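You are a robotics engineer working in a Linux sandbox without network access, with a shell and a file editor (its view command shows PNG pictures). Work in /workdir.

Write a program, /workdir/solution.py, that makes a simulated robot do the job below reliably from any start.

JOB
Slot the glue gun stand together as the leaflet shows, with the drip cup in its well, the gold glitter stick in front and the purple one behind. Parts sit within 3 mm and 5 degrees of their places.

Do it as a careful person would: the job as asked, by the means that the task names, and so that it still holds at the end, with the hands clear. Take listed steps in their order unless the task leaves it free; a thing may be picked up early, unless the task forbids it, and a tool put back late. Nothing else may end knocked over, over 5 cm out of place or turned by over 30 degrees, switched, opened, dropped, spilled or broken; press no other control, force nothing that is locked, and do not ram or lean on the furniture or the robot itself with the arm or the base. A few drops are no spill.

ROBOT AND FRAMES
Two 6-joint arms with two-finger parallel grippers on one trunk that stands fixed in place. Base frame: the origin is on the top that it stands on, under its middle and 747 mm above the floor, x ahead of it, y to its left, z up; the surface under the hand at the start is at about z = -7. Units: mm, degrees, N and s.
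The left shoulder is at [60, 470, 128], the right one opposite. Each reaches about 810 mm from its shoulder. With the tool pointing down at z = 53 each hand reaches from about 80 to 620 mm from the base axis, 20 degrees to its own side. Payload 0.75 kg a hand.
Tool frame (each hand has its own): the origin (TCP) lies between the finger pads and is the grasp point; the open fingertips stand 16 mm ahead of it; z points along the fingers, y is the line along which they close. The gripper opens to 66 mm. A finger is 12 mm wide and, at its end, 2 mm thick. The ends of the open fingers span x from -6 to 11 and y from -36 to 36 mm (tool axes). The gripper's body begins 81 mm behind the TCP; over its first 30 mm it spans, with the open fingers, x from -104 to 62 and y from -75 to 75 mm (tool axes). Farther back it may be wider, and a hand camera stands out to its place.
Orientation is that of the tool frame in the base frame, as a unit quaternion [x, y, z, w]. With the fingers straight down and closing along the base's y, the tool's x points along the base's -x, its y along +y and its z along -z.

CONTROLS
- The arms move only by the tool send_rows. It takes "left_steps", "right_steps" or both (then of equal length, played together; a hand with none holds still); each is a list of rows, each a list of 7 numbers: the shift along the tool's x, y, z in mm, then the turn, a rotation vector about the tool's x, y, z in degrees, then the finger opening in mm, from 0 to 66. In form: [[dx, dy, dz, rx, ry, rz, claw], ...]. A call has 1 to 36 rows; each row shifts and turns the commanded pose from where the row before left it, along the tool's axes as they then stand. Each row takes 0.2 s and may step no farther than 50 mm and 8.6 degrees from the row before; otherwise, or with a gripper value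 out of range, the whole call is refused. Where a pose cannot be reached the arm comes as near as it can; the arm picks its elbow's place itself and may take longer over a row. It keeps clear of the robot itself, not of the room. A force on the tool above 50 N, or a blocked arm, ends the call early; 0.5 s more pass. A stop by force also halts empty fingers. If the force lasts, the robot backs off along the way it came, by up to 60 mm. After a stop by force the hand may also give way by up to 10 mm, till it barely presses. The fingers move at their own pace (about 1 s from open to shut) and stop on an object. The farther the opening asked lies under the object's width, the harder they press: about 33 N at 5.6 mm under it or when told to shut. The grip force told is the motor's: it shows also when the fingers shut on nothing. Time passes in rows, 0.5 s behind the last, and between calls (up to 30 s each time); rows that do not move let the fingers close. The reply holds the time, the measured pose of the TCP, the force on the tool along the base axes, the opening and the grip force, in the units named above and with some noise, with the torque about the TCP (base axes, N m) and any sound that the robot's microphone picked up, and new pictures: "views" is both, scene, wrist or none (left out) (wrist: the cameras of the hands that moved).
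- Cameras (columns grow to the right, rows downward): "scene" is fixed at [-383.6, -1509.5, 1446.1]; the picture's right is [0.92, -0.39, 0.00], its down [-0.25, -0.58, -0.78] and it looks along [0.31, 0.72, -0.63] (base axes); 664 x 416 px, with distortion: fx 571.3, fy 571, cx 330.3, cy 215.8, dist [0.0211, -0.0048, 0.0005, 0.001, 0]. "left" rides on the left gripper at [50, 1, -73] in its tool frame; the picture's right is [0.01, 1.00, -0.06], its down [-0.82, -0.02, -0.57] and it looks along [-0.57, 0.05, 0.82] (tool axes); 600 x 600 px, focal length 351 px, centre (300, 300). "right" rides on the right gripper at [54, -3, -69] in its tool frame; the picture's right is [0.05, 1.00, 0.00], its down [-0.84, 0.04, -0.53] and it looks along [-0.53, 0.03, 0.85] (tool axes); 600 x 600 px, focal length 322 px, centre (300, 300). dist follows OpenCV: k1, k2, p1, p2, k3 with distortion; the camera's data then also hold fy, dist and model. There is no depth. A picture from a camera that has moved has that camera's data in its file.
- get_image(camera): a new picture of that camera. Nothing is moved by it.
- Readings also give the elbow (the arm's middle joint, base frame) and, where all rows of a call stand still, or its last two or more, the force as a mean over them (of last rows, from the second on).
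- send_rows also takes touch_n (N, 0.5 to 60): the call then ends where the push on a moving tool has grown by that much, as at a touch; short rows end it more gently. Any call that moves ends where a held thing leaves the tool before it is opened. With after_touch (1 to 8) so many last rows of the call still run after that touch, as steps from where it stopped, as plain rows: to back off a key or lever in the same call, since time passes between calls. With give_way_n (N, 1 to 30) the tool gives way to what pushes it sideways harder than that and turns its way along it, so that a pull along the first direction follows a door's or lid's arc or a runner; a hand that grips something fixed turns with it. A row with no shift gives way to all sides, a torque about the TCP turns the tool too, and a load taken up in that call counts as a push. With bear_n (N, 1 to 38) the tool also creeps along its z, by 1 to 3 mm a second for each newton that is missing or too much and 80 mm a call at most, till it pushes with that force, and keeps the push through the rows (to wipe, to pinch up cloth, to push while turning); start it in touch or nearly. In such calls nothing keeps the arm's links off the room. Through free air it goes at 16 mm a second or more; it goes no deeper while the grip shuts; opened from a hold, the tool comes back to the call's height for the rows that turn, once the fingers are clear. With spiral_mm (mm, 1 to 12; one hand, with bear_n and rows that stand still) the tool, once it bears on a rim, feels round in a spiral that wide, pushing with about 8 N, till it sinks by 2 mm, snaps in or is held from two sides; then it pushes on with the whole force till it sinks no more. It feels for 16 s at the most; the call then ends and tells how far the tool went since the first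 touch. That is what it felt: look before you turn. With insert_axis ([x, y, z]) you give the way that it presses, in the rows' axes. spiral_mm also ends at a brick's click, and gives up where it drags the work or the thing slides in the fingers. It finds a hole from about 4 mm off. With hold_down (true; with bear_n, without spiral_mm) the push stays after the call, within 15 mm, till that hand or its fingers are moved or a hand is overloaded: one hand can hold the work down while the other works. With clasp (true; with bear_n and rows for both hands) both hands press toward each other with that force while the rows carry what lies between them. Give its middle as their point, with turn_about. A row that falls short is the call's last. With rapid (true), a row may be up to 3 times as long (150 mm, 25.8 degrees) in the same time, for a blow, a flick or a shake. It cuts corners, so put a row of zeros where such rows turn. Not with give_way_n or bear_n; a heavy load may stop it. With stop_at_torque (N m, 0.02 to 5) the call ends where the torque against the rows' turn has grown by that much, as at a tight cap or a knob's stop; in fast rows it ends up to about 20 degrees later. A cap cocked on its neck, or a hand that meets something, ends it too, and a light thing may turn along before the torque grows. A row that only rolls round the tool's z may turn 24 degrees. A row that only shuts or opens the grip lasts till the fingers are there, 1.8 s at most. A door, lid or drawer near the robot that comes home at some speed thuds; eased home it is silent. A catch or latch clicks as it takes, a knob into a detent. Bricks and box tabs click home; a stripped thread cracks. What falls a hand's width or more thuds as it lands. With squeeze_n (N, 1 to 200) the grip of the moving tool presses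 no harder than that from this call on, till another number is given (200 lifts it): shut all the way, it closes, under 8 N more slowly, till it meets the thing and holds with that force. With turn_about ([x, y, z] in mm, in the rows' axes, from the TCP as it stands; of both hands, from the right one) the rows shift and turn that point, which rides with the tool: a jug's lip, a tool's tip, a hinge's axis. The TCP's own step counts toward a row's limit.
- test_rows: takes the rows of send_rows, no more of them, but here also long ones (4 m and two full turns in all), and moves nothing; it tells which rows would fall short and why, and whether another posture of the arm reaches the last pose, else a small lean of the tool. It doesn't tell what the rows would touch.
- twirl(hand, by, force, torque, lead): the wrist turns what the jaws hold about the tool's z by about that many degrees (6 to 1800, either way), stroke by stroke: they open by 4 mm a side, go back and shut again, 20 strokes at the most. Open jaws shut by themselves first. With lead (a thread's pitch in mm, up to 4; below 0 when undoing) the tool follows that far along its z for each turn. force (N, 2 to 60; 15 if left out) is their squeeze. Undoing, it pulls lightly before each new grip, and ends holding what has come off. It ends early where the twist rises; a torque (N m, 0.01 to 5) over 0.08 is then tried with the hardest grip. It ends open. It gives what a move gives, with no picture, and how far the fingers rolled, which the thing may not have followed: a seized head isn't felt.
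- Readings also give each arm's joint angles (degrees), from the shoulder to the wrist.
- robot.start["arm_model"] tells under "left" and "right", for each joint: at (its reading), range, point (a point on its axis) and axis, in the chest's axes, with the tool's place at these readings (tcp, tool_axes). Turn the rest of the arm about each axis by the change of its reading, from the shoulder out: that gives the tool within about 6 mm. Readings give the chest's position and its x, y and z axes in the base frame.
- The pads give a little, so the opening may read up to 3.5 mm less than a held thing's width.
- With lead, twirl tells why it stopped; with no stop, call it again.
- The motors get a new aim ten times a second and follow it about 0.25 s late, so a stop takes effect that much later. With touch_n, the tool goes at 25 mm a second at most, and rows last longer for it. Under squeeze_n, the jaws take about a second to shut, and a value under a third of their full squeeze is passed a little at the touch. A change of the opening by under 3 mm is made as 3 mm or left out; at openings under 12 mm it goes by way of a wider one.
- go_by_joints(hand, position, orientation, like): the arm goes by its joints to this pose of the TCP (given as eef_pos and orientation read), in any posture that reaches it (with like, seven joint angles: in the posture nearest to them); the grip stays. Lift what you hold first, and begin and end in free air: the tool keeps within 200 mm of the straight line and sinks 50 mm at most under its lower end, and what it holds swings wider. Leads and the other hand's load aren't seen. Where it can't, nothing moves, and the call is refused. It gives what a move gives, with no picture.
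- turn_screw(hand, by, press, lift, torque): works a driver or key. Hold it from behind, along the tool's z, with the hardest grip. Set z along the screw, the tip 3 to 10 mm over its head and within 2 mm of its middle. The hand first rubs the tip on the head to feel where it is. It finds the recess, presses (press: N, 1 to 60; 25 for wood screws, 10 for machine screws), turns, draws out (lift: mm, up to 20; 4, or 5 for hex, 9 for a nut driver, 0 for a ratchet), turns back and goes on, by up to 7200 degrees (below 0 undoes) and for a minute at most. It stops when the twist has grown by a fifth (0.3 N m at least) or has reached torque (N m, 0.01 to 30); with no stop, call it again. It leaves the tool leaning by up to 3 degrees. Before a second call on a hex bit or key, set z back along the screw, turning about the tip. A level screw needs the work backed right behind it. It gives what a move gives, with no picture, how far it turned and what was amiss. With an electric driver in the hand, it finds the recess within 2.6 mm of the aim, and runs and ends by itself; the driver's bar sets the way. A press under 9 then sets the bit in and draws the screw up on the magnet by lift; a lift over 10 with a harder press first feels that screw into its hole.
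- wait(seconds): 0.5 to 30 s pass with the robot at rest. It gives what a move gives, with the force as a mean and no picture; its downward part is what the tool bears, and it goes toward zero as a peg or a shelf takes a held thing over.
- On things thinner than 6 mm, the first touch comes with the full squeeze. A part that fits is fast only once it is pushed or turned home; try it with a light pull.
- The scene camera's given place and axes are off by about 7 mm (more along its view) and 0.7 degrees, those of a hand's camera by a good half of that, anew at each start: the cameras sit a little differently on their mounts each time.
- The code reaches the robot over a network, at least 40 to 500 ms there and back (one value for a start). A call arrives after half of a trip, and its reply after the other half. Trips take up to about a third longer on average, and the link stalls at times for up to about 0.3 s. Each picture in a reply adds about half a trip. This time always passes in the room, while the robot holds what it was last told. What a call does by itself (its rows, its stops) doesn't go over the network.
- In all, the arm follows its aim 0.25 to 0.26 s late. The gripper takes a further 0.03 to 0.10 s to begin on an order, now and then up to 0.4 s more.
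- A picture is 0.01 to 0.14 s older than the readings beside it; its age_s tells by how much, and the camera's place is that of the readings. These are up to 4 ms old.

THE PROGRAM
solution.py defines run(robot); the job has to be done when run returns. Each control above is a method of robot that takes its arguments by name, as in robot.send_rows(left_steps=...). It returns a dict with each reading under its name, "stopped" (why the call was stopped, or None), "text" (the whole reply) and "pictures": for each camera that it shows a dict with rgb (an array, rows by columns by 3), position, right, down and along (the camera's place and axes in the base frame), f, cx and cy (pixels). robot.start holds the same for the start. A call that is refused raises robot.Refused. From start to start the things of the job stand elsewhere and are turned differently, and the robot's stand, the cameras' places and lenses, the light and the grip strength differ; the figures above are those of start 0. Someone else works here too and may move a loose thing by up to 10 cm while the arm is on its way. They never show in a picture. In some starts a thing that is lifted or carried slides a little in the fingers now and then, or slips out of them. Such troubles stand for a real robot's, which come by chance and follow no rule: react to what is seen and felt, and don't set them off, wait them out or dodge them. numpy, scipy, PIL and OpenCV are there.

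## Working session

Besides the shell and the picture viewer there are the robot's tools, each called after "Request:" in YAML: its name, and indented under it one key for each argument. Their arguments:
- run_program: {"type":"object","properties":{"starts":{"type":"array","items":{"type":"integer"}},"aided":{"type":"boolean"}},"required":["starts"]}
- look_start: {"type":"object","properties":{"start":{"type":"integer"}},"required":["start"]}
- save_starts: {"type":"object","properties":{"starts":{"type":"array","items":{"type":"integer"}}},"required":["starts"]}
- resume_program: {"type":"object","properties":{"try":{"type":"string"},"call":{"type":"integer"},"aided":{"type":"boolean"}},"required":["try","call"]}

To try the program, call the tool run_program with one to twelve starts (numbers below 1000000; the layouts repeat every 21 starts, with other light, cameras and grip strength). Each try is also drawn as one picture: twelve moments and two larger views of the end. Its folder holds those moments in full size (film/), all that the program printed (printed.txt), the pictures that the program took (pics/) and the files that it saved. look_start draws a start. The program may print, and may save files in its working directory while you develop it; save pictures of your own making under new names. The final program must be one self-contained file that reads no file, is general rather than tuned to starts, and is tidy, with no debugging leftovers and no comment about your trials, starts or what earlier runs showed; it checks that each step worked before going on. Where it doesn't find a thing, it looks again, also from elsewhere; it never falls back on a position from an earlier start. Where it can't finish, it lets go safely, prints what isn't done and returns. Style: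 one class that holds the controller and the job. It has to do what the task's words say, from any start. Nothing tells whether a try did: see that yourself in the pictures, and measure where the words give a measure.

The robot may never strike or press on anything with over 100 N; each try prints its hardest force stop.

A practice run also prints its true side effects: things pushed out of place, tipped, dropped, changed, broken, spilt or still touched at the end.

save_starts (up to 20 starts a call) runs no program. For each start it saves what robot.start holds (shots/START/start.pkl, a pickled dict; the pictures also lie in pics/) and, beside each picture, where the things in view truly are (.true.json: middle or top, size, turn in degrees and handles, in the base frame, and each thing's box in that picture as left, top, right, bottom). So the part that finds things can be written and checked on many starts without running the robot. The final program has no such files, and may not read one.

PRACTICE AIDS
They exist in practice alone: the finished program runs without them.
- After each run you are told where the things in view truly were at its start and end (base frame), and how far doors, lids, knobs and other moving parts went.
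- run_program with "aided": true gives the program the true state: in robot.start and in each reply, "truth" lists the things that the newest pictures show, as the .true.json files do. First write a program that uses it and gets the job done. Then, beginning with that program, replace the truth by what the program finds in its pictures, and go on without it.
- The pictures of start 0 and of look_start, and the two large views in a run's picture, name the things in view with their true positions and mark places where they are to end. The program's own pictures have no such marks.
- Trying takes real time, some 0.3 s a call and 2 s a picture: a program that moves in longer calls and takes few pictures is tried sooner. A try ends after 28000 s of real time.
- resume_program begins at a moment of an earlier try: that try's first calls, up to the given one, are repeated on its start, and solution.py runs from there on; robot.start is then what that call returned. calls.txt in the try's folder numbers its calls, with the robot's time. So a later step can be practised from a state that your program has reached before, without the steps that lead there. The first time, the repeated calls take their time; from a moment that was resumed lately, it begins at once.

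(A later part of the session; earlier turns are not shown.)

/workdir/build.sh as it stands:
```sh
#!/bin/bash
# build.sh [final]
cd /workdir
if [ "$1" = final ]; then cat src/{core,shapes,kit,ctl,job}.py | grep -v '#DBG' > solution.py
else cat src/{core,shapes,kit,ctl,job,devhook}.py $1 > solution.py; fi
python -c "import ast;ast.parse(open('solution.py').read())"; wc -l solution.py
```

```bash
cd /workdir && cat src/job.py src/devhook.py; cat t8.py; cat mont.py
```

```text
    def viewpoint(self, arm, target, headings, distance, slant):
        """A tool pose from which the camera sees a point, slant degrees from above, below the fingers in its picture."""
        for heading in headings:
            for below in (14, 24, 4, -8):
                T = hand_pose((0, 0, 0), heading, slant + below - 35)
                sight = turn([0, 0, heading]) @ [np.sin(slant * DEG), 0, -np.cos(slant * DEG)]
                T[:3, 3] = target - distance * sight - T[:3, :3] @ arm.mount[:3, 3]
                if self.reaches(arm, T, raised(T, max(TRAVEL_Z - 45 - T[2, 3], 0))):
                    yield T

    def reaches(self, arm, *poses):
        return all(self.joints_for(arm, T, spare=5) is not None for T in poses)

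    def park(self, arm):
        """Takes a hand to its own end of the board, from where it overlooks the rest."""
        side = 1 if arm is self.left else -1
        x, y, _ = apply(inv(pose(self.state[:3], yaw=self.state[3])), [300, 0, 0]) / self.size
        self.travel(arm, hand_pose((-side * 270 + x / 3, y, 220), 90 - side * 85))

    def survey(self):
        """Finds the base with each hand's camera, and so calibrates the arms."""
        for arm in sorted(self.arms, key=lambda a: -self.tool(a)[2, 3]):
            self.park(arm)
        for arm, side in zip(self.arms, (1, -1)):
            spots = [(200, 0, 230, 85, -12), (130, -20, 200, 60, -10), (330, 0, 230, 85, -10), (60, 0, 200, 85, 0)]
            good = 0
            for spot in [None] + spots:
                if spot:
                    x, y, z, heading, lean = spot
                    T = hand_pose((-side * x, y, z), 90 - side * heading, lean)
                    if not self.reaches(arm, T):
                        continue
                    self.travel(arm, T)
                good += self.look(arm, first=not good).placed
                if good == 2:
                    break
            if not good:
                raise Setback("the stand's base can't be found")
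            self.park(arm)

    # ------------------------------------------------------------ finding the parts

    def evidence(self, view, part):
        """The pixels that may show the part, and those where it would show if it were there."""
        own, open_ = coloured(view, part.colour), view.free.copy()
        for thing in self.things()[2:]:
            if thing is not part:
                hidden = grown(silhouette(view, thing.solids, thing.T), 2)
                open_ &= ~hidden if thing.colour == part.colour else ~hidden | own
        fixed = grown(silhouette(view, BASE + RACKS[:-1], np.eye(4)), 3)
        if part.colour == "wood":
            open_ &= ~fixed
        return Record(own=own & open_, open=open_, fixed=fixed)

    @staticmethod
    def overlap(view, evidence, part, T):
        """How well the part at T covers the pixels of its colour around it, and over how many pixels that is told."""
        shape = silhouette(view, part.solids, T)
        near = grown(shape, 12) & evidence.own
        expected = shape & evidence.open & (~evidence.fixed | evidence.own)
        union = (expected | near).sum()
        return (shape & near).sum() / (union + 30), union

    def confirm(self, views, part, T, sigma, proofs=None):
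        """Fits the part near T and judges the fit by edges and colour."""
        seen = fit_body(views, part, T, sigma, self.things(), part.middle)
        proofs = proofs or [self.evidence(view, part) for view in views]
        cover, pixels = np.transpose([self.overlap(v, proof, part, seen.T) for v, proof in zip(views, proofs)])
        seen.cover = cover @ pixels / (pixels.sum() + 1)
        seen.good = seen.match > 0.42 and seen.count > 40 and seen.cover > part.cover
        dbg("   confirm", part.name, "m%.2f n%d c%.2f" % (seen.match, seen.count, seen.cover), seen.T[:3, 3], turn_of(seen.T), seen.good)  #DBG
        return seen

    def spot(self, view, part):
        """The part's pose in one view: where it was last seen, in a rack, or wherever its colour shows."""
        proof = self.evidence(view, part)
        for T in [part.T] * (part.T is not None) + part.racks:
            if self.overlap(view, proof, part, T)[0] > 0.25:
                seen = self.confirm([view], part, T, self.resting(part, T, 2, 2), [proof])
                if seen.good:
                    return seen.T
        count, labels, stats, middles = cv2.connectedComponentsWithStats(grown(grown(proof.own, -1), 3).astype("u1"))
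        guesses = []
        for i in 1 + np.argsort(-stats[1:, 4])[:6]:
            sight = view.T[:3, :3] @ [*(middles[i] - view.centre) / view.f, 1]
            for lying in part.lies:
                middle = apply(lying, part.middle)
                at = view.T[:3, 3] + sight * (BOARD_Z + middle[2] - view.T[2, 3]) / min(sight[2], -1e-3)
                if stats[i, 4] > 150 and abs(at[0]) < 440 and -150 < at[1] < 200:
                    for yaw in range(0, 360, 15):
                        T = pose(at, yaw=yaw) @ pose(-middle) @ lying
                        guesses.append((self.overlap(view, proof, part, T)[0], T))
        fits = [self.confirm([view], part, T, self.resting(part, T, 4, 6), [proof])
                for cover, T in sorted(guesses, key=lambda g: -g[0])[:4] if cover > 0.25]
        fits = [seen for seen in fits if seen.good]
        return max(fits, key=lambda seen: seen.match + seen.cover).T if fits else None

    @staticmethod
    def resting(part, T, mm, degrees):
        """The doubt in the pose of a part that rests on something level, in its own axes."""
        up = abs(T[2, :3])
        return np.r_[mm + (0.4 - mm) * up, (0.6 + (degrees - 0.6) * up) * [1, 1, 0.01 if part.round else 1]]

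    def find(self, part):
        arm = self.left if part.colour in ("wood", "teal") else self.right
        for target in [None, (-200, 0), (200, 0), (0, 100)]:
            if target:
                T = next(self.viewpoint(arm, np.r_[target, 0], [10 if arm is self.left else 170], 290, 15), None)
                if T is None:
                    continue
                self.travel(arm, T)
            T = self.spot(self.look(arm), part)
            if T is not None:
                part.T = T
                dbg_fit([arm.view], part, T)  #DBG
                return
        raise Setback(f"the {part.name} can't be found")

    # ------------------------------------------------------------ taking a part

    def clearance(self, T, opening, things):
        """How far the hand at T stays from the things and the board, up to 20 mm."""
        points = np.vstack([apply(inv(T) @ thing.T, s.at) for thing in things for s in thing.solids]) * self.size
        points, gap = points[length(points) < 220], 20.0
        for block in hand_blocks(opening):
            planes = ConvexHull(block).equations
            corners = apply(T, block / self.size)
            floor = np.where((abs(corners[:, :2]) < [100, 55]).all(1), 0, BOARD_Z)
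            gap = min(gap, (corners[:, 2] - floor).min(),
                      (points @ planes[:, :3].T + planes[:, 3]).max(1).min(initial=gap))
        return gap

    def plan_grasp(self, part):
        """The hand and the grasp with which the part can be both taken and put in its seat."""
        others, plans = [thing for thing in self.things() if thing is not part], []
        for arm, lean in itertools.product(self.arms, (0, 10, 20, 30, 40, -12)):
            for heading in range(0, 360, 30 if part.round else 180):
                hold = hand_pose(part.hold, heading, lean) @ pose((-3, 0, 0))
                start = (pose(part.T[:3, 3], part.T[:3, :3] @ turn([0, 0, -yaw_of(part.T)])) if part.round else part.T)
                taking = self.ease(arm, start @ hold, part, others)
                if taking is None:
                    continue
                for spin in part.spins:
                    seat = part.seat @ pose(yaw=spin - heading * part.round)
                    putting = self.ease(arm, seat @ hold, part, others)
                    if putting is not None:
                        plans.append(Record(arm=arm, hold=hold, seat=seat, start=start, ease=taking + putting - abs(lean - 5) / 10,
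                                            lean=lean, heading=heading, spin=spin,  #DBG
                                            ))
        if not plans:
            raise Setback(f"no hand can take the {part.name} to its place")
        plan = max(plans, key=lambda p: p.ease)
        dbg("plan", plan.arm.name, plan.lean, plan.heading, plan.spin, plan.ease, len(plans))  #DBG
        part.T = plan.start
        return plan

    def ease(self, arm, T, part, others):
        """A score for working at T: room around the hand and joints far from their ends. None if it can't be done."""
        q = self.joints_for(arm, T, spare=6)
        if q is None or not self.reaches(arm, raised(T, TRAVEL_Z - T[2, 3])):
            return None
        gap = self.clearance(T, part.opening, others)
        if gap < 1.5:
            return None
        return min(gap, 8) / 2 - max(55 - q[2], 0) / 8 - max(abs(q[5]) - 60, 0) / 30 - max(35 - q[4], 0) / 5

    def take(self, part, plan):
        arm = plan.arm
        arm.claw = 66.0
        self.travel(arm, raised(part.T @ plan.hold, 60))
        T = self.spot(self.look(arm), part)
        if T is None or length(T[:3, 3] - part.T[:3, 3]) > 12:
            part.T = T
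            raise Setback(f"the {part.name} has moved")
        part.T, arm.claw = T, float(part.opening)
        dbg_fit([arm.view], part, T)  #DBG
        self.go(arm, raised(T @ plan.hold, 42))
        self.go(arm, raised(T @ plan.hold, 3), speed=10)
        self.settle(arm, T @ plan.hold)
        seen = self.confirm([self.look(arm)], part, T, self.resting(part, T, 1.5, 1.5))
        dbg_fit([arm.view], part, seen.T)  #DBG
        if seen.good:
            part.T = seen.T
            self.settle(arm, part.T @ plan.hold)
        self.set_claw(arm, 0, squeeze_n=part.squeeze)
        dbg("grip", arm.width, step_to(self.tool(arm), part.T @ plan.hold))  #DBG
        if not part.width - 5 < arm.width / self.size < part.width + 3:
            self.set_claw(arm, part.opening)
            raise Setback(f"the grip missed the {part.name}")
        arm.part, arm.grip = part, inv(self.tool(arm)) @ part.T
        self.go(arm, raised(self.tool(arm), 22), speed=4)

    # ------------------------------------------------------------ putting a part in its seat

    def watch(self, arm, sigma):
        """Measures the held part against the base with both cameras."""
        part = arm.part
        views = [self.look(arm, at_stand=True), self.look(self.other(arm), at_stand=True)]
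        sigma = np.array(sigma) * [1, 1, 1, 1, 1, 0.01 if part.round else 1]
        seen = self.confirm(views, part, self.tool(arm) @ arm.grip, sigma)
        dbg_fit(views, part, seen.T)  #DBG
        dbg("   watch step", seen.step, "sd", np.sqrt(np.diag(seen.doubt)))  #DBG
        arm.q = views[0].q
        if seen.match > 0.4:
            arm.grip = inv(self.tool(arm)) @ seen.T
        return seen

    def line_up(self, arm, entry):
        """Turns the wrist until lowering the shoulder alone would carry the part to its entry."""
        for i in range(14):
            T = self.tool(arm) @ arm.grip
            rates = np.transpose([step_to(self.tool(arm, arm.q + 0.01 * one) @ arm.grip, T) / 0.01 for one in np.eye(6)])
            error = step_to(entry, T)
            left = error - rates[:, 1] * error[2] / rates[2, 1]
            dbg("  line", left, "z", error[2], arm.lag[:, 3:].ravel())  #DBG
            if length(left[:2]) < 0.25 and abs(left[5]) < 0.2:
                return i
            change = np.zeros(6)
            change[[1, 3, 4, 5]] = np.linalg.solve(rates[np.ix_([0, 1, 2, 5], [1, 3, 4, 5])], error[[0, 1, 2, 5]])
            self.shift_joints(arm, change * (abs(change) > [9, 9, 9, 0.035, 0.035, 0.12]))
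        return i

    def put(self, part, plan):
        arm, seat = plan.arm, plan.seat
        entry = raised(seat, part.depth)
        watcher = self.other(arm)
        headings = (135, 120, 150) if watcher is self.right else (25, 40, 10)
        self.travel(watcher, next(self.viewpoint(watcher, entry[:3, 3] + [0, 0, 10], headings, 270, 50)))
        self.travel(arm, raised(entry, 30) @ inv(arm.grip))
        self.watch(arm, [3, 1, 3, 2, 4, 2])
        self.go(arm, raised(entry, 9) @ inv(arm.grip), speed=5)
        self.settle(arm, raised(entry, 5) @ inv(arm.grip))
        for _ in range(4):
            self.watch(arm, [1, 1, 1, 1, 1, 1])
            if self.line_up(arm, entry) == 0:
                break
        for _ in range(3):
            self.shift_joints(arm, np.array([0, 0.4, 0, 0, 0, 0]), learn=False)
            dbg("lower", step_to(self.tool(arm) @ arm.grip, entry), arm.force)  #DBG
        self.watch(arm, [1, 1, 1, 1, 1, 1])
        dbg("lowered", step_to(self.tool(arm) @ arm.grip, entry), arm.force)  #DBG
        self.go(arm, raised(seat, -3) @ inv(arm.grip), speed=3)
        dbg("pushed", step_to(self.tool(arm) @ arm.grip, seat), arm.force)  #DBG
        self.watch(arm, [1, 1, 2, 1, 1, 1])
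        dbg("pushed", step_to(self.tool(arm) @ arm.grip, seat), arm.force)  #DBG
        self.things()
        arm.part = None
        self.set_claw(arm, part.opening)
        self.go(arm, raised(self.tool(arm), 50), speed=8)
        views = [self.look(a, at_stand=True) for a in self.arms]
        part.T = self.confirm(views, part, part.T, [1, 1, 2, 1, 1, 1]).T
        dbg_fit(views, part, part.T)  #DBG
        dbg("RESULT", part.name, step_to(part.T, seat))  #DBG

    def build(self):
        self.survey()
        for part in self.parts[:NPARTS]:
            self.find(part)
            for arm in self.arms:
                for p in self.parts:
                    if p.T is None:
                        p.T = self.spot(arm.view, p)
            plan = self.plan_grasp(part)
            self.take(part, plan)
            self.put(part, plan)
            for arm in self.arms:
                arm.claw = 66.0
                self.park(arm)

NPARTS = 3


def run(robot):
    StandBuilder(robot).build()


import pickle as _pk, time as _time, os as _os
np.set_printoptions(precision=2, suppress=True, linewidth=200)
_L = Record(f=None, calls=[], n=0, views=[], t0=_time.time())
def dbg(*a):
    if _L.f is None: _L.f = open(_os.environ.get('DBG', 'dbg.txt'), 'w')
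    print('[%d]' % len(_L.calls), *[('%.2f' % x if isinstance(x, float) else x) for x in a], file=_L.f, flush=True)
def dbg_look(job, arm, view, seen):
    view.n = _L.n - 1
    dbg('look #%d' % view.n, arm.name, 'm%.2f n%d' % (seen.match, seen.count), seen.step, 'k%.3f' % job.size)
    _L.views.append(dict(n=view.n, T=view.T, f=view.f, centre=view.centre, free=np.packbits(view.free), parts=[(p.name, p.T) for p in job.parts], hand=arm.name, tint=view.tint))
def dbg_fit(views, part, T):
    for v in views:
        for d in _L.views:
            if d['n'] == v.n: d['parts'] = [(n, T if n == part.name else X) for n, X in d['parts']]
class _Spy:
    def __init__(s, r): s.r = r; s.start = r.start; s.Refused = r.Refused
    def __getattr__(s, name):
        def call(**k):
            r = getattr(s.r, name)(**k)
            c = {a: b for a, b in r.items() if a != 'pictures'}
            c['pictures'] = {h: {**p, 'rgb': cv2.imencode('.png', p['rgb'])[1]} for h, p in r.get('pictures', {}).items()}
            _L.n += len(c['pictures']); _L.calls.append((name, k, c))
            for ln in r['text'].split('\n'):
                if not ln.startswith(('t:', 'left_', 'right_', 'chest', 'left joints', 'right joints', 'taken')): dbg('TEXT', ln)
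            return r
        return call
_run = run
def run(robot):
    try: _run(_Spy(robot))
    finally:
        dbg('real time', _time.time() - _L.t0, 'cpu', _time.process_time())
        _pk.dump((robot.start, _L.calls, _L.views), open(_os.environ.get('DUMP', 'calls.pkl'), 'wb'))
import pickle,json,time
from solution import *
import solution
class R:
    Refused=Exception
    def __init__(s,st): s.start=st
    def get_image(s,camera): return s.start
for s in range(20):
    st=pickle.load(open(f'shots/{s}/start.pkl','rb'));T=json.load(open(f'shots/{s}/pics/000_scene.true.json'))['things']
    b=[t for t in T if t['name']=='stand base'][0]
    j=StandBuilder(R(st));t=time.time();pl=[bool(j.look(a,first=True).placed) for a in j.arms];t1=time.time()
    for a in j.arms:
        for p in j.parts:
            if p.T is None and a.view.placed: p.T=j.spot(a.view,p)
    t2=time.time();o=''
    for p in j.parts:
        if p.T is None: o+=' -';continue
        if s in(0,8,13,19):
            try: q=j.plan_grasp(p);o+=' %s%d/%d/%d'%(q.arm.name[0],q.lean,q.heading,q.spin);p.T=q.seat
            except Setback: o+=' X'
        else: o+=' (%d,%d)'%tuple(p.T[:2,3])
    print(s,pl,j.state[:5]-[*b['centre'][:2],b['foot_top_z'][1],b['yaw'],b['size'][0]/200],o,'%.1f %.1f %.1f'%(t1-t,t2-t1,time.time()-t2))
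import sys,cv2,numpy as np
# mont.py out cols scale files...
out,cols,sc=sys.argv[1],int(sys.argv[2]),float(sys.argv[3])
ims=[]
for f in sys.argv[4:]:
    im=cv2.imread(f)
    if f.endswith('left.png') or f.endswith('right.png'): im=im[::-1,::-1].copy()
    im=cv2.resize(im,None,fx=sc,fy=sc,interpolation=cv2.INTER_AREA if sc<1 else cv2.INTER_CUBIC)
    cv2.putText(im,f.split('/')[-1][:-4],(4,14),0,.45,(0,255,255),1); ims.append(im)
H=max(i.shape[0] for i in ims);W=max(i.shape[1] for i in ims)
ims=[cv2.copyMakeBorder(i,0,H-i.shape[0],0,W-i.shape[1],0) for i in ims]
while len(ims)%cols: ims.append(np.zeros_like(ims[0]))
cv2.imwrite(out,np.vstack([np.hstack(ims[i:i+cols]) for i in range(0,len(ims),cols)]))
```

```bash
cd /workdir && cat dev.py; ls runs runs/*; ./build.sh
```

```text
import sys,pickle,json,time
sys.path.insert(0,'/workdir/src')
from core import *
np.set_printoptions(precision=2,suppress=True,linewidth=170)
def mkview(p,TRW=np.eye(4)):
    rgb=p['rgb'];im=prep(rgb)
    free=np.zeros(rgb.shape[:2],bool);free[4:-4,4:-4]=True
    T=pose(p['position'],Rotation.from_matrix(np.array([p['right'],p['down'],p['along']]).T).as_matrix())
    return Record(rgb=rgb,image=im,free=free,T=inv(TRW)@T,read=T,f=p['f'],centre=np.array([p['cx'],p['cy']])-.5,maps=None)
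def draw(v,bodies,others=(),s=2,crop=None):
    im=cv2.resize(v.rgb[...,::-1],None,fx=s,fy=s,interpolation=cv2.INTER_CUBIC)
    cs,_=cv2.findContours(cv2.resize(v.free.astype('u1'),None,fx=s,fy=s),cv2.RETR_LIST,1);cv2.drawContours(im,cs,-1,(255,128,0),1)
    for b in bodies:
        e=seen_edges(v,b,b.T,[*bodies,*others])
        if not len(e.at): continue
        o,c=edge_offsets(v,e,2)
        for uv,oo,cc in zip(e.uv,o,c):
            cv2.circle(im,tuple(np.rint(((uv+.5)*s-.5)*8).astype(int)),7,(0,255,0) if abs(oo)<.8 and cc>.3 else (0,0,255),-1,cv2.LINE_AA,3)
    im=im[::-1,::-1]
    if crop is not None: im=im[int(crop[1]*s):int(crop[3]*s),int(crop[0]*s):int(crop[2]*s)]
    return im.copy()
def truthW(T):
    b=[t for t in T if t['name']=='stand base'][0];bd=[t for t in T if 'stand project board' in t['name']][0]
    return pose([*b['centre'][:2],b['foot_top_z'][1]],yaw=b['yaw']),bd['size'][0]/840
def darkfree(v):
    g=cv2.GaussianBlur(v.rgb,(0,0),1).astype(int);m=((g.max(2)<75)&(g.max(2)-g.min(2)<16)).astype('u1')
    m=cv2.morphologyEx(m,cv2.MORPH_OPEN,np.ones((7,7)));n,l,st,_=cv2.connectedComponentsWithStats(m)
    m=(st[:,4]>3000)[l]&(l>0); v.free&=cv2.dilate(m.astype('u1'),np.ones((11,11)))==0
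from scipy.spatial import cKDTree
def prep(rgb): return cv2.GaussianBlur((rgb.astype('f4')/255)**2.2,(0,0),.6)
def bundle(build,P,views,fixed=(),reaches=(6,4,3,2,2,2),camsig=(8,8,8,3,3,3),psig=3,verbose=True):
    """build(P)->bodies (or function of view if takes two args)"""
    keys=[k for k in P if k not in fixed]
    def pts(bs): return np.vstack([apply(b.T,s.at*b.scale) for b in bs for s in b.solids])
    for reach in reaches:
        bs=build(P);X=pts(bs);D=np.zeros((len(X),3,len(keys)))
        for j,k in enumerate(keys):
            for h in(1e-4,-1e-4):
                Y=pts(build({**P,k:P[k]+h}))
                if Y.shape==X.shape and abs(Y-X).max()<.01: D[...,j]=(Y-X)/h;break
        tree=cKDTree(X);H=np.eye(len(keys))/psig**2;g=np.zeros(len(keys));st=[];ms=[]
        for v in views:
            e=joined([seen_edges(v,b,b.T,bs) for b in bs]);o,c=edge_offsets(v,e,reach)
            A=(pixel_rates(v,e.at,v.T[:3,3])*e.normal[...,None]).sum(1);B=np.einsum('ni,nij->nj',A[:,:3],D[tree.query(e.at)[1]])
            w=c/(1+(o/(reach/3))**2)**1.5;Ai=np.linalg.inv((A.T*w)@A+np.diag(1/np.array(camsig,float)**2));AB=(A.T*w)@B;ga=(A.T*w)@o
            H+=(B.T*w)@B-AB.T@Ai@AB;g+=(B.T*w)@o-AB.T@Ai@ga;st.append((Ai,AB,ga));v.match=(c*np.exp(-.5*o**2/.64)).mean();ms.append(v.match)
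        d=np.linalg.solve(H,g)
        for k,x in zip(keys,d):P[k]+=x
        for v,(Ai,AB,ga) in zip(views,st): v.T=inv(nudged(np.eye(4),Ai@(ga-AB@d),v.T[:3,3]))@v.T
    if verbose: print('match %.3f'%np.mean(ms),' '.join('%s=%.2f'%(k,P[k]) for k in keys))
    return P
exec(open('/workdir/src/shapes.py').read())
SH={'stand side':SIDE,'nozzle rest':NOZZLE_REST,'barrel rest':BARREL_REST,'drip cup':CUP,'gold glitter stick':STICK,'purple glitter stick':STICK}
def covers(v,body,uv):
    d=np.c_[(uv-v.centre)/v.f,np.ones(len(uv))]*1500;T=inv(body.T)@v.T
    return np.any([blocks(s,apply(T,d),T[:3,3]) for s in body.solids],0)
runs:
002_start0
003_start0
003_start1
004_start0
005_start0
006_start0

runs/002_start0:
calls.txt
film
film.png
log.pkl
pics
printed.txt
solution.py

runs/003_start0:
calls.txt
film
film.png
log.pkl
moves.pkl
pics
printed.txt
solution.py

runs/003_start1:
calls.txt
film
film.png
log.pkl
moves.pkl
pics
printed.txt
solution.py

runs/004_start0:
calls.txt
film
film.png
moves.pkl
pics
printed.txt
solution.py

runs/005_start0:
calls.txt
film
film.png
moves.pkl
pics
printed.txt
solution.py

runs/006_start0:
calls.txt
film
film.png
moves.pkl
pics
printed.txt
solution.py
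1039 solution.py
```

View /workdir/start0/pics/000_scene.png

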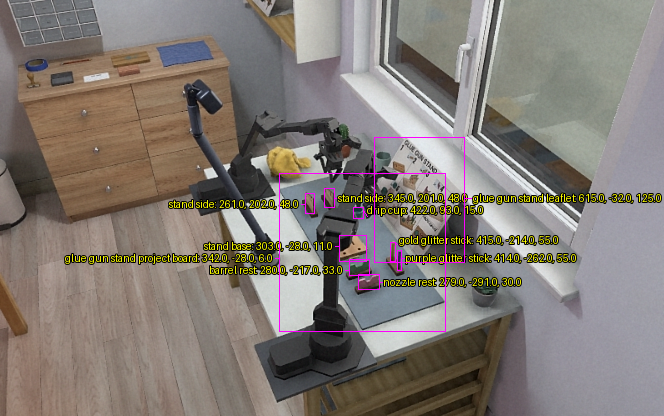

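Request:
run_program:
  starts: [0]
  aided: true

```text
start 0: the program ran to its end; ended at 382 s after 243 calls; force stops 0; side effects: none; picture: runs/007_start0/film.png
truly, at the start (base frame, mm): stand side middle [261.0, 202.0, 48.0], turned -91.0 degrees; stand side middle [345.0, 201.0, 48.0], turned -91.0 degrees; nozzle rest middle [279.0, -291.0, 30.0], turned 179.0 degrees; barrel rest middle [280.0, -217.0, 33.0], turned 179.0 degrees; drip cup middle [422.0, 93.0, 15.0], turned 24.0 degrees; gold glitter stick middle [415.0, -214.0, 55.0], turned -83.0 degrees; purple glitter stick middle [414.0, -262.0, 55.0], turned -146.0 degrees; stand base middle [303.0, -28.0, 11.0], turned -91.0 degrees; glue gun stand project board middle [342.0, -28.0, 6.0], turned -91.0 degrees; glue gun stand leaflet middle [615.0, -32.0, 125.0], turned -91.0 degrees
truly, at the end (base frame, mm): stand side middle [283.0, -48.0, 50.0], turned -91.0 degrees; stand side middle [324.0, -48.0, 50.0], turned -91.0 degrees; nozzle rest middle [308.0, -18.0, 75.0], turned 176.0 degrees; barrel rest middle [280.0, -216.0, 33.0], turned 179.0 degrees; drip cup middle [422.0, 93.0, 15.0], turned 24.0 degrees; gold glitter stick middle [415.0, -214.0, 55.0], turned -83.0 degrees; purple glitter stick middle [414.0, -262.0, 55.0], turned -146.0 degrees; stand base middle [303.0, -28.0, 11.0], turned -91.0 degrees; yellow t-shirt middle [274.0, 529.0, 28.0], its own corners (two of the hem, then the upper outer ends) [[213.0, 505.0, -6.0], [264.0, 552.0, -6.0], [379.0, 517.0, -6.0], [297.0, 489.0, -6.0]], the middle of its top edge [289.0, 507.0, 69.0], 17% lying open; glue gun stand project board middle [342.0, -28.0, 6.0], turned -91.0 degrees; brush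 pot middle [654.0, 320.0, 40.0], turned 122.0 degrees; cactus middle [558.0, 533.0, 73.0], turned 58.0 degrees; glue gun stand leaflet middle [615.0, -32.0, 125.0], turned -91.0 degrees; grey-potted succulent middle [614.0, -491.0, 45.0], turned -154.0 degrees
```

```bash
cd /workdir && cut -c1-190 runs/007_start0/dbg.txt | head -150
```

```text
[3] mount left [ 1.55 -0.35  2.85  0.03  0.    0.1 ] 0.92
[3] look #0 left m0.82 n989 [ 0.13 -0.52  0.78  0.05  0.09  0.04] k0.996
[5] look #1 left m0.84 n979 [ 0.62 -4.31 -0.35  0.56  0.02 -0.09] k0.994
[7] mount right [ 8.19  0.54 -0.54 -0.01 -0.01 -0.2 ] 0.92
[7] look #2 right m0.86 n981 [ 0.24  0.45  0.66 -0.06 -0.05  0.03] k0.993
[9] look #3 right m0.87 n951 [-0.53  0.6  -0.13 -0.11  0.05  0.04] k0.994
[11] look #4 left m0.83 n992 [-0.21  0.38  0.02  0.07  0.03 -0.  ] k0.995
[11]    confirm back side m0.84 n313 c0.73 [-229.83   40.17  -13.98] [ 0.13  0.03 -0.12] True
[11]    confirm front side m0.87 n314 c0.78 [-229.85  -45.37  -13.99] [-0.02 -0.05  0.08] True
[11]    confirm nozzle rest m0.69 n208 c0.87 [265.46 -20.15 -13.97] [ 0.07 -0.13 89.65] True
[11]    confirm barrel rest m0.76 n214 c0.97 [190.23 -20.15 -13.95] [ 0.   -0.09 89.92] True
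[11]    confirm drip cup m0.77 n89 c0.84 [-123.17  118.84  -18.03] [-0.05  0.02  0.  ] True
[11]    confirm drip cup m0.77 n89 c0.84 [-123.17  118.84  -18.03] [-0.05  0.02 15.  ] True
[11]    confirm drip cup m0.77 n89 c0.84 [-123.17  118.84  -18.03] [-0.04  0.03 30.  ] True
[11]    confirm drip cup m0.77 n89 c0.84 [-123.17  118.84  -18.03] [-0.04  0.03 45.  ] True
[11]    confirm purple stick m0.74 n140 c0.50 [234.26 114.95 -13.99] [0.04 0.02 0.  ] False
[11]    confirm purple stick m0.66 n151 c0.47 [276.68 123.11 -18.  ] [-0.14 -0.04  0.  ] False
[11]    confirm purple stick m0.66 n151 c0.47 [276.62 123.09 -18.01] [-0.15 -0.02 15.  ] False
[11]    confirm purple stick m0.66 n151 c0.47 [276.6  123.09 -18.01] [-0.14 -0.   30.  ] False
[11]    confirm purple stick m0.66 n151 c0.47 [276.67 123.11 -18.  ] [-0.14  0.02 45.  ] False
[11]    confirm gold stick m0.71 n140 c0.61 [186.05 114.79 -14.  ] [ 0.06  0.02 -0.  ] True
[11]    confirm purple stick m0.78 n140 c0.81 [234.25 114.12 -14.04] [ 0.1  -0.05  0.  ] True
[11] plan left 20 0 0 6.29 3
[13] look #5 left m0.91 n682 [-0.45  0.09 -0.15  0.15  0.01  0.07] k0.995
[13]    confirm back side m0.77 n163 c0.77 [-229.91   40.14  -13.99] [ 0.23 -0.07  0.27] True
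[16]   settle [-0.39  1.14 -2.69  0.34  0.36  0.32] -> [-0.51  0.28  0.05  0.18  0.42 -0.23]
[17] look #6 left m0.88 n456 [-0.28  0.47 -0.02  0.01 -0.    0.02] k0.996
[17]    confirm back side m0.83 n186 c0.83 [-229.58   40.02  -13.88] [ 0.04 -0.23  0.09] True
[18]   settle [-0.45  0.79  0.1   0.03  0.24 -0.39] -> [ 1.53 -0.59  0.29 -0.    0.1   0.6 ]
[19]   settle [ 1.53 -0.59  0.29 -0.    0.1   0.6 ] -> [ 0.83 -0.19  0.4   0.06  0.09  0.28]
[20] grip 4.80 [-1.01 -0.27 -0.83 -0.08  0.23 -0.28]
[25] look #7 left m0.84 n186 [-0.27 -1.22 -0.02  0.01  0.04 -0.06] k0.995
[26] look #8 right m0.94 n399 [-0.11 -0.74  0.21 -0.06  0.18 -0.05] k0.995
[26]    confirm back side m0.77 n441 c0.90 [19.11 20.98 29.32] [-0.04  0.6  -0.35] True
[26]    watch step [-0.61 -0.39  0.21 -0.05  0.54 -0.37] sd [0.13 0.08 0.13 0.16 0.17 0.1 ]
[28]   settle [-0.31  1.14 -3.83  0.22 -0.2  -0.09] -> [-0.1   1.19 -0.61  0.1  -0.13  0.03]
[29]   settle [-0.1   1.19 -0.61  0.1  -0.13  0.03] -> [-0.34 -0.34 -0.37 -0.4   0.02  0.01]
[30] look #9 left m0.87 n134 [ 0.08 -0.25  0.08  0.11 -0.   -0.02] k0.995
[31] look #10 right m0.93 n364 [-0.03 -0.15 -0.03  0.02  0.   -0.03] k0.995
[31]    confirm back side m0.74 n433 c0.87 [20.01 22.44  5.46] [ 0.16  0.05 -0.19] True
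[31]    watch step [-0.25 -0.19  0.12 -0.22  0.08 -0.2 ] sd [0.14 0.09 0.13 0.16 0.17 0.09]
[31]   line [ 0.82  0.06  0.    0.11 -0.51  0.19] z -5.46 [ 0.8   0.28  0.1  -0.2  -0.2  -0.71]
[32]   line [-0.59  1.19  0.    0.36 -0.28 -0.45] z -5.88 [ 0.8   0.25  0.1  -0.19 -0.2  -0.42]
[33]   line [ 1.43 -1.21  0.   -0.51 -0.81  0.14] z -5.08 [ 0.5   0.25  0.14 -0.19 -0.2  -0.42]
[34]   line [-1.13  0.65  0.   -0.18 -0.34  0.11] z -5.54 [ 0.5   0.19  0.14 -0.13 -0.2  -0.42]
[35]   line [ 0.32 -0.58  0.   -0.53 -0.62  0.14] z -4.79 [ 0.42  0.19  0.14 -0.13 -0.27 -0.48]
[36]   line [-0.72  1.57  0.   -0.26 -0.4   0.01] z -5.01 [ 0.42  0.19  0.14 -0.05 -0.27 -0.48]
[37]   line [ 0.21 -0.51  0.   -1.01 -0.8   0.05] z -4.62 [ 0.15  0.24  0.14 -0.05 -0.27 -0.48]
[38]   line [-0.27  1.53  0.   -0.91 -0.86  0.16] z -3.32 [ 0.15  0.24  0.14 -0.12 -0.27 -0.48]
[39]   line [ 0.35  0.42  0.   -1.06 -0.95 -0.36] z -3.18 [ 0.16  0.25  0.14 -0.12 -0.27 -0.29]
[40]   line [ 0.48  0.88  0.   -1.   -1.01 -0.27] z -3.08 [ 0.16  0.36  0.35 -0.12 -0.27 -0.29]
[41]   line [ 0.59  0.32  0.   -1.28 -1.1  -0.07] z -3.06 [ 0.07  0.46  0.45 -0.12 -0.27 -0.29]
[42]   line [ 0.66  0.49  0.   -1.43 -1.27 -0.09] z -3.04 [ 0.07  0.58  0.45 -0.12 -0.27 -0.29]
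[43]   line [-0.46 -0.37  0.   -1.74 -0.9   0.16] z -3.24 [ 0.07  0.38  0.31 -0.12 -0.27 -0.29]
[44]   line [-0.11 -0.19  0.   -1.66 -0.96  0.18] z -3.15 [ 0.07  0.38  0.31 -0.12 -0.28 -0.39]
[45] look #11 left m0.86 n130 [-0.05 -0.11  0.04  0.07  0.03 -0.01] k0.995
[46] look #12 right m0.93 n360 [-0.04 -0.1  -0.    0.02 -0.01 -0.01] k0.995
[46]    confirm back side m0.74 n434 c0.85 [20.94 22.24  2.98] [ 1.67  0.59 -0.1 ] True
[46]    watch step [ 0.17 -0.12 -0.18 -0.13 -0.08  0.07] sd [0.13 0.08 0.13 0.16 0.17 0.11]
[46]   line [-0.48  0.04  0.   -1.53 -0.84  0.1 ] z -2.98 [ 0.07  0.38  0.31 -0.12 -0.28 -0.39]
[47]   line [-0.48 -0.03  0.   -1.56 -0.8   0.12] z -3.00 [ 0.12  0.38  0.31 -0.12 -0.36 -0.45]
[48]   line [-0.11  0.35  0.   -1.35 -0.86 -0.33] z -1.88 [ 0.17  0.38  0.31 -0.12 -0.37 -0.29]
[49]   line [ 0.2   0.24  0.   -1.54 -0.91  0.13] z -1.48 [ 0.22  0.38  0.24 -0.12 -0.37 -0.29]
[50]   line [-0.18 -0.46  0.   -1.64 -0.78 -0.22] z -1.67 [ 0.22  0.28  0.24 -0.12 -0.37 -0.17]
[51]   line [ 0.29  0.27  0.   -1.52 -0.9  -0.03] z -1.38 [ 0.22  0.28  0.27 -0.11 -0.31 -0.17]
[52]   line [-0.16  0.24  0.   -1.43 -0.83 -0.01] z -1.59 [ 0.22  0.33  0.27 -0.11 -0.31 -0.17]
[53]   line [ 0.13 -0.28  0.   -1.67 -0.92 -0.06] z -1.46 [ 0.11  0.33  0.27 -0.11 -0.31 -0.17]
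[54]   line [-0.58  1.2   0.   -1.69 -0.93  0.1 ] z -1.56 [ 0.11  0.33  0.27 -0.16 -0.31 -0.17]
[55]   line [-0.19  0.65  0.   -1.76 -1.02  0.01] z -1.45 [ 0.22  0.33  0.27 -0.16 -0.31 -0.2 ]
[56]   line [-0.52 -0.68  0.   -2.32 -1.12 -0.01] z -1.60 [-0.02  0.26  0.27 -0.16 -0.31 -0.2 ]
[57]   line [-0.25  0.68  0.   -2.16 -1.25  0.02] z -1.30 [-0.02  0.26  0.27 -0.21 -0.31 -0.2 ]
[58]   line [ 0.22  0.41  0.   -2.24 -1.33  0.01] z -1.19 [ 0.01  0.26  0.27 -0.21 -0.31 -0.2 ]
[59]   line [ 0.22  0.51  0.   -2.24 -1.33  0.01] z -1.19 [ 0.06  0.31  0.27 -0.21 -0.31 -0.2 ]
[61] look #13 left m0.87 n123 [ 0.17 -0.03 -0.09  0.07  0.02 -0.02] k0.995
[62] look #14 right m0.93 n353 [-0.04 -0.07 -0.02  0.02 -0.   -0.01] k0.995
[62]    confirm back side m0.79 n427 c0.87 [19.65 21.34  1.  ] [ 2.17  1.31 -0.  ] True
[62]    watch step [-0.17 -0.1  -0.3  -0.1   0.08 -0.  ] sd [0.12 0.07 0.13 0.14 0.16 0.09]
[62]   line [ 0.51  0.75  0.   -2.12 -1.4   0.  ] z -1.00 [ 0.11  0.36  0.27 -0.21 -0.31 -0.2 ]
[63]   line [ 0.22 -0.95  0.   -2.62 -1.35 -0.09] z -1.07 [-0.08  0.27  0.27 -0.21 -0.31 -0.2 ]
[64]   line [ 0.55 -0.44  0.   -2.61 -1.42  0.25] z -0.98 [-0.08  0.27  0.16 -0.29 -0.29 -0.2 ]
[65]   line [-1.3   0.42 -0.   -2.31 -0.99 -0.37] z -1.60 [-0.08  0.12  0.16 -0.21 -0.29 -0.03]
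[66]   line [ 0.67  1.11  0.   -2.16 -1.49  0.09] z -0.91 [ 0.04  0.12  0.11 -0.21 -0.05 -0.03]
[67]   line [ 0.85  1.31  0.   -2.17 -1.48  0.09] z -0.80 [ 0.12  0.26  0.11 -0.21 -0.05 -0.03]
[68]   line [ 0.62 -0.55  0.   -2.6  -1.59  0.09] z -2.08 [-0.04  0.43  0.11 -0.21 -0.05 -0.03]
[69]   line [-0.09 -0.74  0.   -2.55 -1.36  0.25] z -2.30 [-0.04  0.38  0.11 -0.18 -0.05 -0.03]
[70]   line [ 0.08  0.91  0.   -2.3  -1.41  0.14] z -1.90 [-0.04  0.38  0.11 -0.16 -0.05 -0.07]
[71]   line [-2.26 -1.14  0.   -2.63 -0.98 -0.02] z -3.41 [ 0.01  0.19  0.11 -0.16 -0.05 -0.11]
[72]   line [ 0.41 -0.74  0.   -2.5  -1.55  0.1 ] z -2.59 [-0.04  0.19  0.11 -0.16 -0.03 -0.11]
[73]   line [-0.1   0.71  0.   -2.23 -1.47 -0.01] z -2.61 [-0.04  0.19  0.11 -0.15 -0.03 -0.11]
[74]   line [ 0.12  0.12  0.   -2.42 -1.47  0.11] z -2.60 [-0.03  0.16  0.11 -0.15 -0.03 -0.11]
[75] look #15 left m0.87 n125 [ 0.01 -0.13 -0.15  0.03  0.05 -0.02] k0.995
[76] look #16 right m0.93 n359 [-0.04 -0.07  0.01  0.02 -0.   -0.01] k0.995
[76]    confirm back side m0.74 n431 c0.84 [20.05 22.36  2.56] [2.61 1.39 0.08] True
[76]    watch step [-0.22  0.11 -0.26  0.06  0.18  0.17] sd [0.12 0.07 0.12 0.14 0.16 0.09]
[76]   line [ 0.36 -0.13  0.   -2.49 -1.61 -0.08] z -2.56 [-0.03  0.16  0.11 -0.15 -0.03 -0.11]
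[77]   line [ 0.18 -0.01  0.   -2.58 -1.64 -0.07] z -2.87 [-0.03  0.21  0.11 -0.25 -0.03 -0.11]
[78] lower [ 0.89 -0.34  0.17  2.56  1.39  0.05] [ 0.36 -0.2   3.08]
[79] lower [ 0.96  0.14 -3.07  2.71  1.39  0.19] [ 1.51 -1.29  3.54]
[80] lower [ 0.95  0.19 -5.98  2.71  1.39  0.21] [ 0.93 -1.01  3.79]
[81] look #17 left m0.85 n116 [ 0.57 -0.15  0.26  0.03 -0.1  -0.03] k0.996
[82] look #18 right m0.91 n341 [ 0.51 -0.18  0.07  0.   -0.02 -0.06] k0.996
[82]    confirm back side m0.80 n369 c0.84 [20.03 21.96 -6.3 ] [2.6  1.63 0.12] True
[82]    watch step [-0.14 -0.27  0.07 -0.09  0.1  -0.08] sd [0.13 0.08 0.12 0.15 0.17 0.09]
[82] lowered [ 0.03 -0.04 -6.3   2.6   1.63  0.12] [ 0.93 -1.01  3.79]
[83] pushed [ 0.23 -0.04  0.5   0.01  0.1   0.04] [ 1.1 -0.8  7.9]
[84] look #19 left m0.86 n114 [ 0.23 -0.14 -0.01  0.04  0.01  0.02] k0.996
[85] look #20 right m0.91 n342 [ 0.3  -0.2   0.09  0.01  0.02  0.02] k0.996
[85]    confirm back side m0.81 n321 c0.83 [ 20.34  21.59 -11.78] [-0.2   0.03 -0.07] True
[85]    watch step [ 0.24 -0.26 -0.32 -0.2  -0.09 -0.09] sd [0.15 0.09 0.22 0.17 0.26 0.11]
[85] pushed [ 0.34 -0.41  0.22 -0.2   0.03 -0.07] [ 1.1 -0.8  7.9]
[88] look #21 left m0.88 n176 [-0.04 -0.24 -0.02 -0.01  0.02 -0.03] k0.996
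[89] look #22 right m0.93 n330 [ 0.22 -0.07 -0.02  0.01  0.02  0.01] k0.996
[89]    confirm back side m0.84 n475 c0.86 [ 20.38  21.61 -11.95] [-0.1  -0.04 -0.02] True
[89] RESULT back side [ 0.38 -0.39  0.05 -0.1  -0.04 -0.02]
[93] look #23 left m0.87 n827 [ 0.14 -0.14  0.35 -0.2   0.01  0.05] k0.996
[93]    confirm front side m0.89 n315 c0.78 [-230.13  -45.34  -13.96] [-0.06 -0.06  0.07] True
[93] plan left 20 0 0 6.50 4
[95] look #24 left m0.86 n635 [ 0.22 -0.15  0.11  0.12  0.06  0.03] k0.995
[95]    confirm front side m0.76 n154 c0.78 [-230.27  -44.97  -13.92] [ 0.08 -0.09 -0.19] True
[98]   settle [ 0.19  1.13 -3.34 -0.    0.37 -0.08] -> [-0.07  0.75  0.28  0.03  0.28  0.07]
[99] look #25 left m0.79 n320 [-0.61 -0.04  0.32  0.29  0.05 -0.02] k0.995
[99]    confirm front side m0.81 n185 c0.82 [-230.03  -45.19  -14.08] [-0.09 -0.2   0.14] True
[100]   settle [-0.32  1.06  0.38  0.03  0.2   0.37] -> [-1.39  0.23 -0.33 -0.16  0.35  0.5 ]
[101]   settle [-1.39  0.23 -0.33 -0.16  0.35  0.5 ] -> [-0.8   0.05 -0.23 -0.02  0.28  0.2 ]
[102] grip 4.80 [ 0.34 -0.46  0.14 -0.2  -0.2  -0.33]
[107] look #26 left m0.87 n91 [ 0.21 -0.34 -0.42 -0.12 -0.   -0.05] k0.995
[108] look #27 right m0.91 n297 [-0.21 -0.12  0.08  0.    0.07  0.05] k0.995
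[108]    confirm front side m0.76 n420 c0.81 [ 16.72 -24.81  26.35] [-0.3   1.1  -0.47] True
[108]    watch step [-1.05 -0.93 -0.04 -0.15  0.53 -0.41] sd [0.14 0.09 0.13 0.17 0.17 0.09]
[110]   settle [ 1.14  1.42 -2.1   0.18 -0.53  0.05] -> [ 0.94  0.44 -0.14  0.32 -0.2   0.05]
[111]   settle [ 0.94  0.44 -0.14  0.32 -0.2   0.05] -> [ 0.7   0.06  0.05 -0.34 -0.4   0.1 ]
[112] look #28 left m0.80 n50 [ 0.02  0.24 -0.15  0.04 -0.01 -0.01] k0.995
[113] look #29 right m0.90 n279 [-0.03 -0.1   0.02  0.01 -0.01 -0.01] k0.996
[113]    confirm front side m0.69 n418 c0.92 [ 18.41 -22.18   5.02] [ 0.37  0.65 -0.1 ] True
[113]    watch step [-0.37 -0.21 -0.09  0.07  0.26 -0.01] sd [0.16 0.11 0.14 0.2  0.19 0.11]
[113]   line [ 2.41  0.59  0.   -0.14 -1.11  0.1 ] z -5.02 [ 0.39  0.43  0.05 -0.14 -0.08 -0.57]
[114]   line [ 0.16 -0.29  0.   -0.21 -0.57 -0.25] z -5.83 [ 0.39  0.4   0.05 -0.17 -0.08 -0.57]
[115]   line [-0.03 -0.35  0.   -0.15 -0.48 -0.16] z -5.94 [ 0.39  0.4   0.09 -0.15 -0.08 -0.57]
[116]   line [ 1.73  0.64  0.   -0.13 -1.02  0.19] z -5.45 [ 0.39  0.4   0.13 -0.3   0.22 -0.57]
[117]   line [-0.48  0.03 -0.   -0.2  -0.48 -0.17] z -6.73 [ 0.39  0.29  0.13 -0.27  0.22 -0.57]
[118]   line [-0.31 -1.68 -0.   -0.59 -0.51  0.17] z -6.81 [ 0.29  0.29  0.02 -0.27  0.17 -0.57]
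[119]   line [ 0.26  0.23  0.   -0.06 -0.74 -0.38] z -6.74 [ 0.29  0.29  0.02 -0.36  0.25 -0.29]
[120]   line [-0.31  0.19  0.   -0.14 -0.56  0.01] z -6.85 [ 0.29  0.25 -0.02 -0.36  0.25 -0.29]
[121]   line [-0.03 -0.06  0.   -0.31 -0.73  0.06] z -6.73 [ 0.2   0.25 -0.02 -0.36  0.3  -0.29]
[122] look #30 left m0.81 n54 [ 0.17 -0.06 -0.17 -0.02 -0.03 -0.02] k0.996
[123] look #31 right m0.90 n281 [-0.02 -0.09  0.02  0.01 -0.   -0.01] k0.996
[123]    confirm front side m0.69 n425 c0.91 [ 21.37 -21.89   6.15] [ 0.32 -0.12 -0.07] True
[123]    watch step [ 0.17 -0.41 -0.7  -0.31 -0.26 -0.02] sd [0.14 0.09 0.13 0.18 0.17 0.1 ]
[123]   line [-0.38  0.39  0.   -0.04 -0.43  0.07] z -6.15 [ 0.2   0.25 -0.02 -0.36  0.3  -0.29]
[124]   line [-0.65  0.23  0.   -0.01 -0.41  0.08] z -6.58 [ 0.27  0.25 -0.02 -0.36  0.3  -0.35]
```

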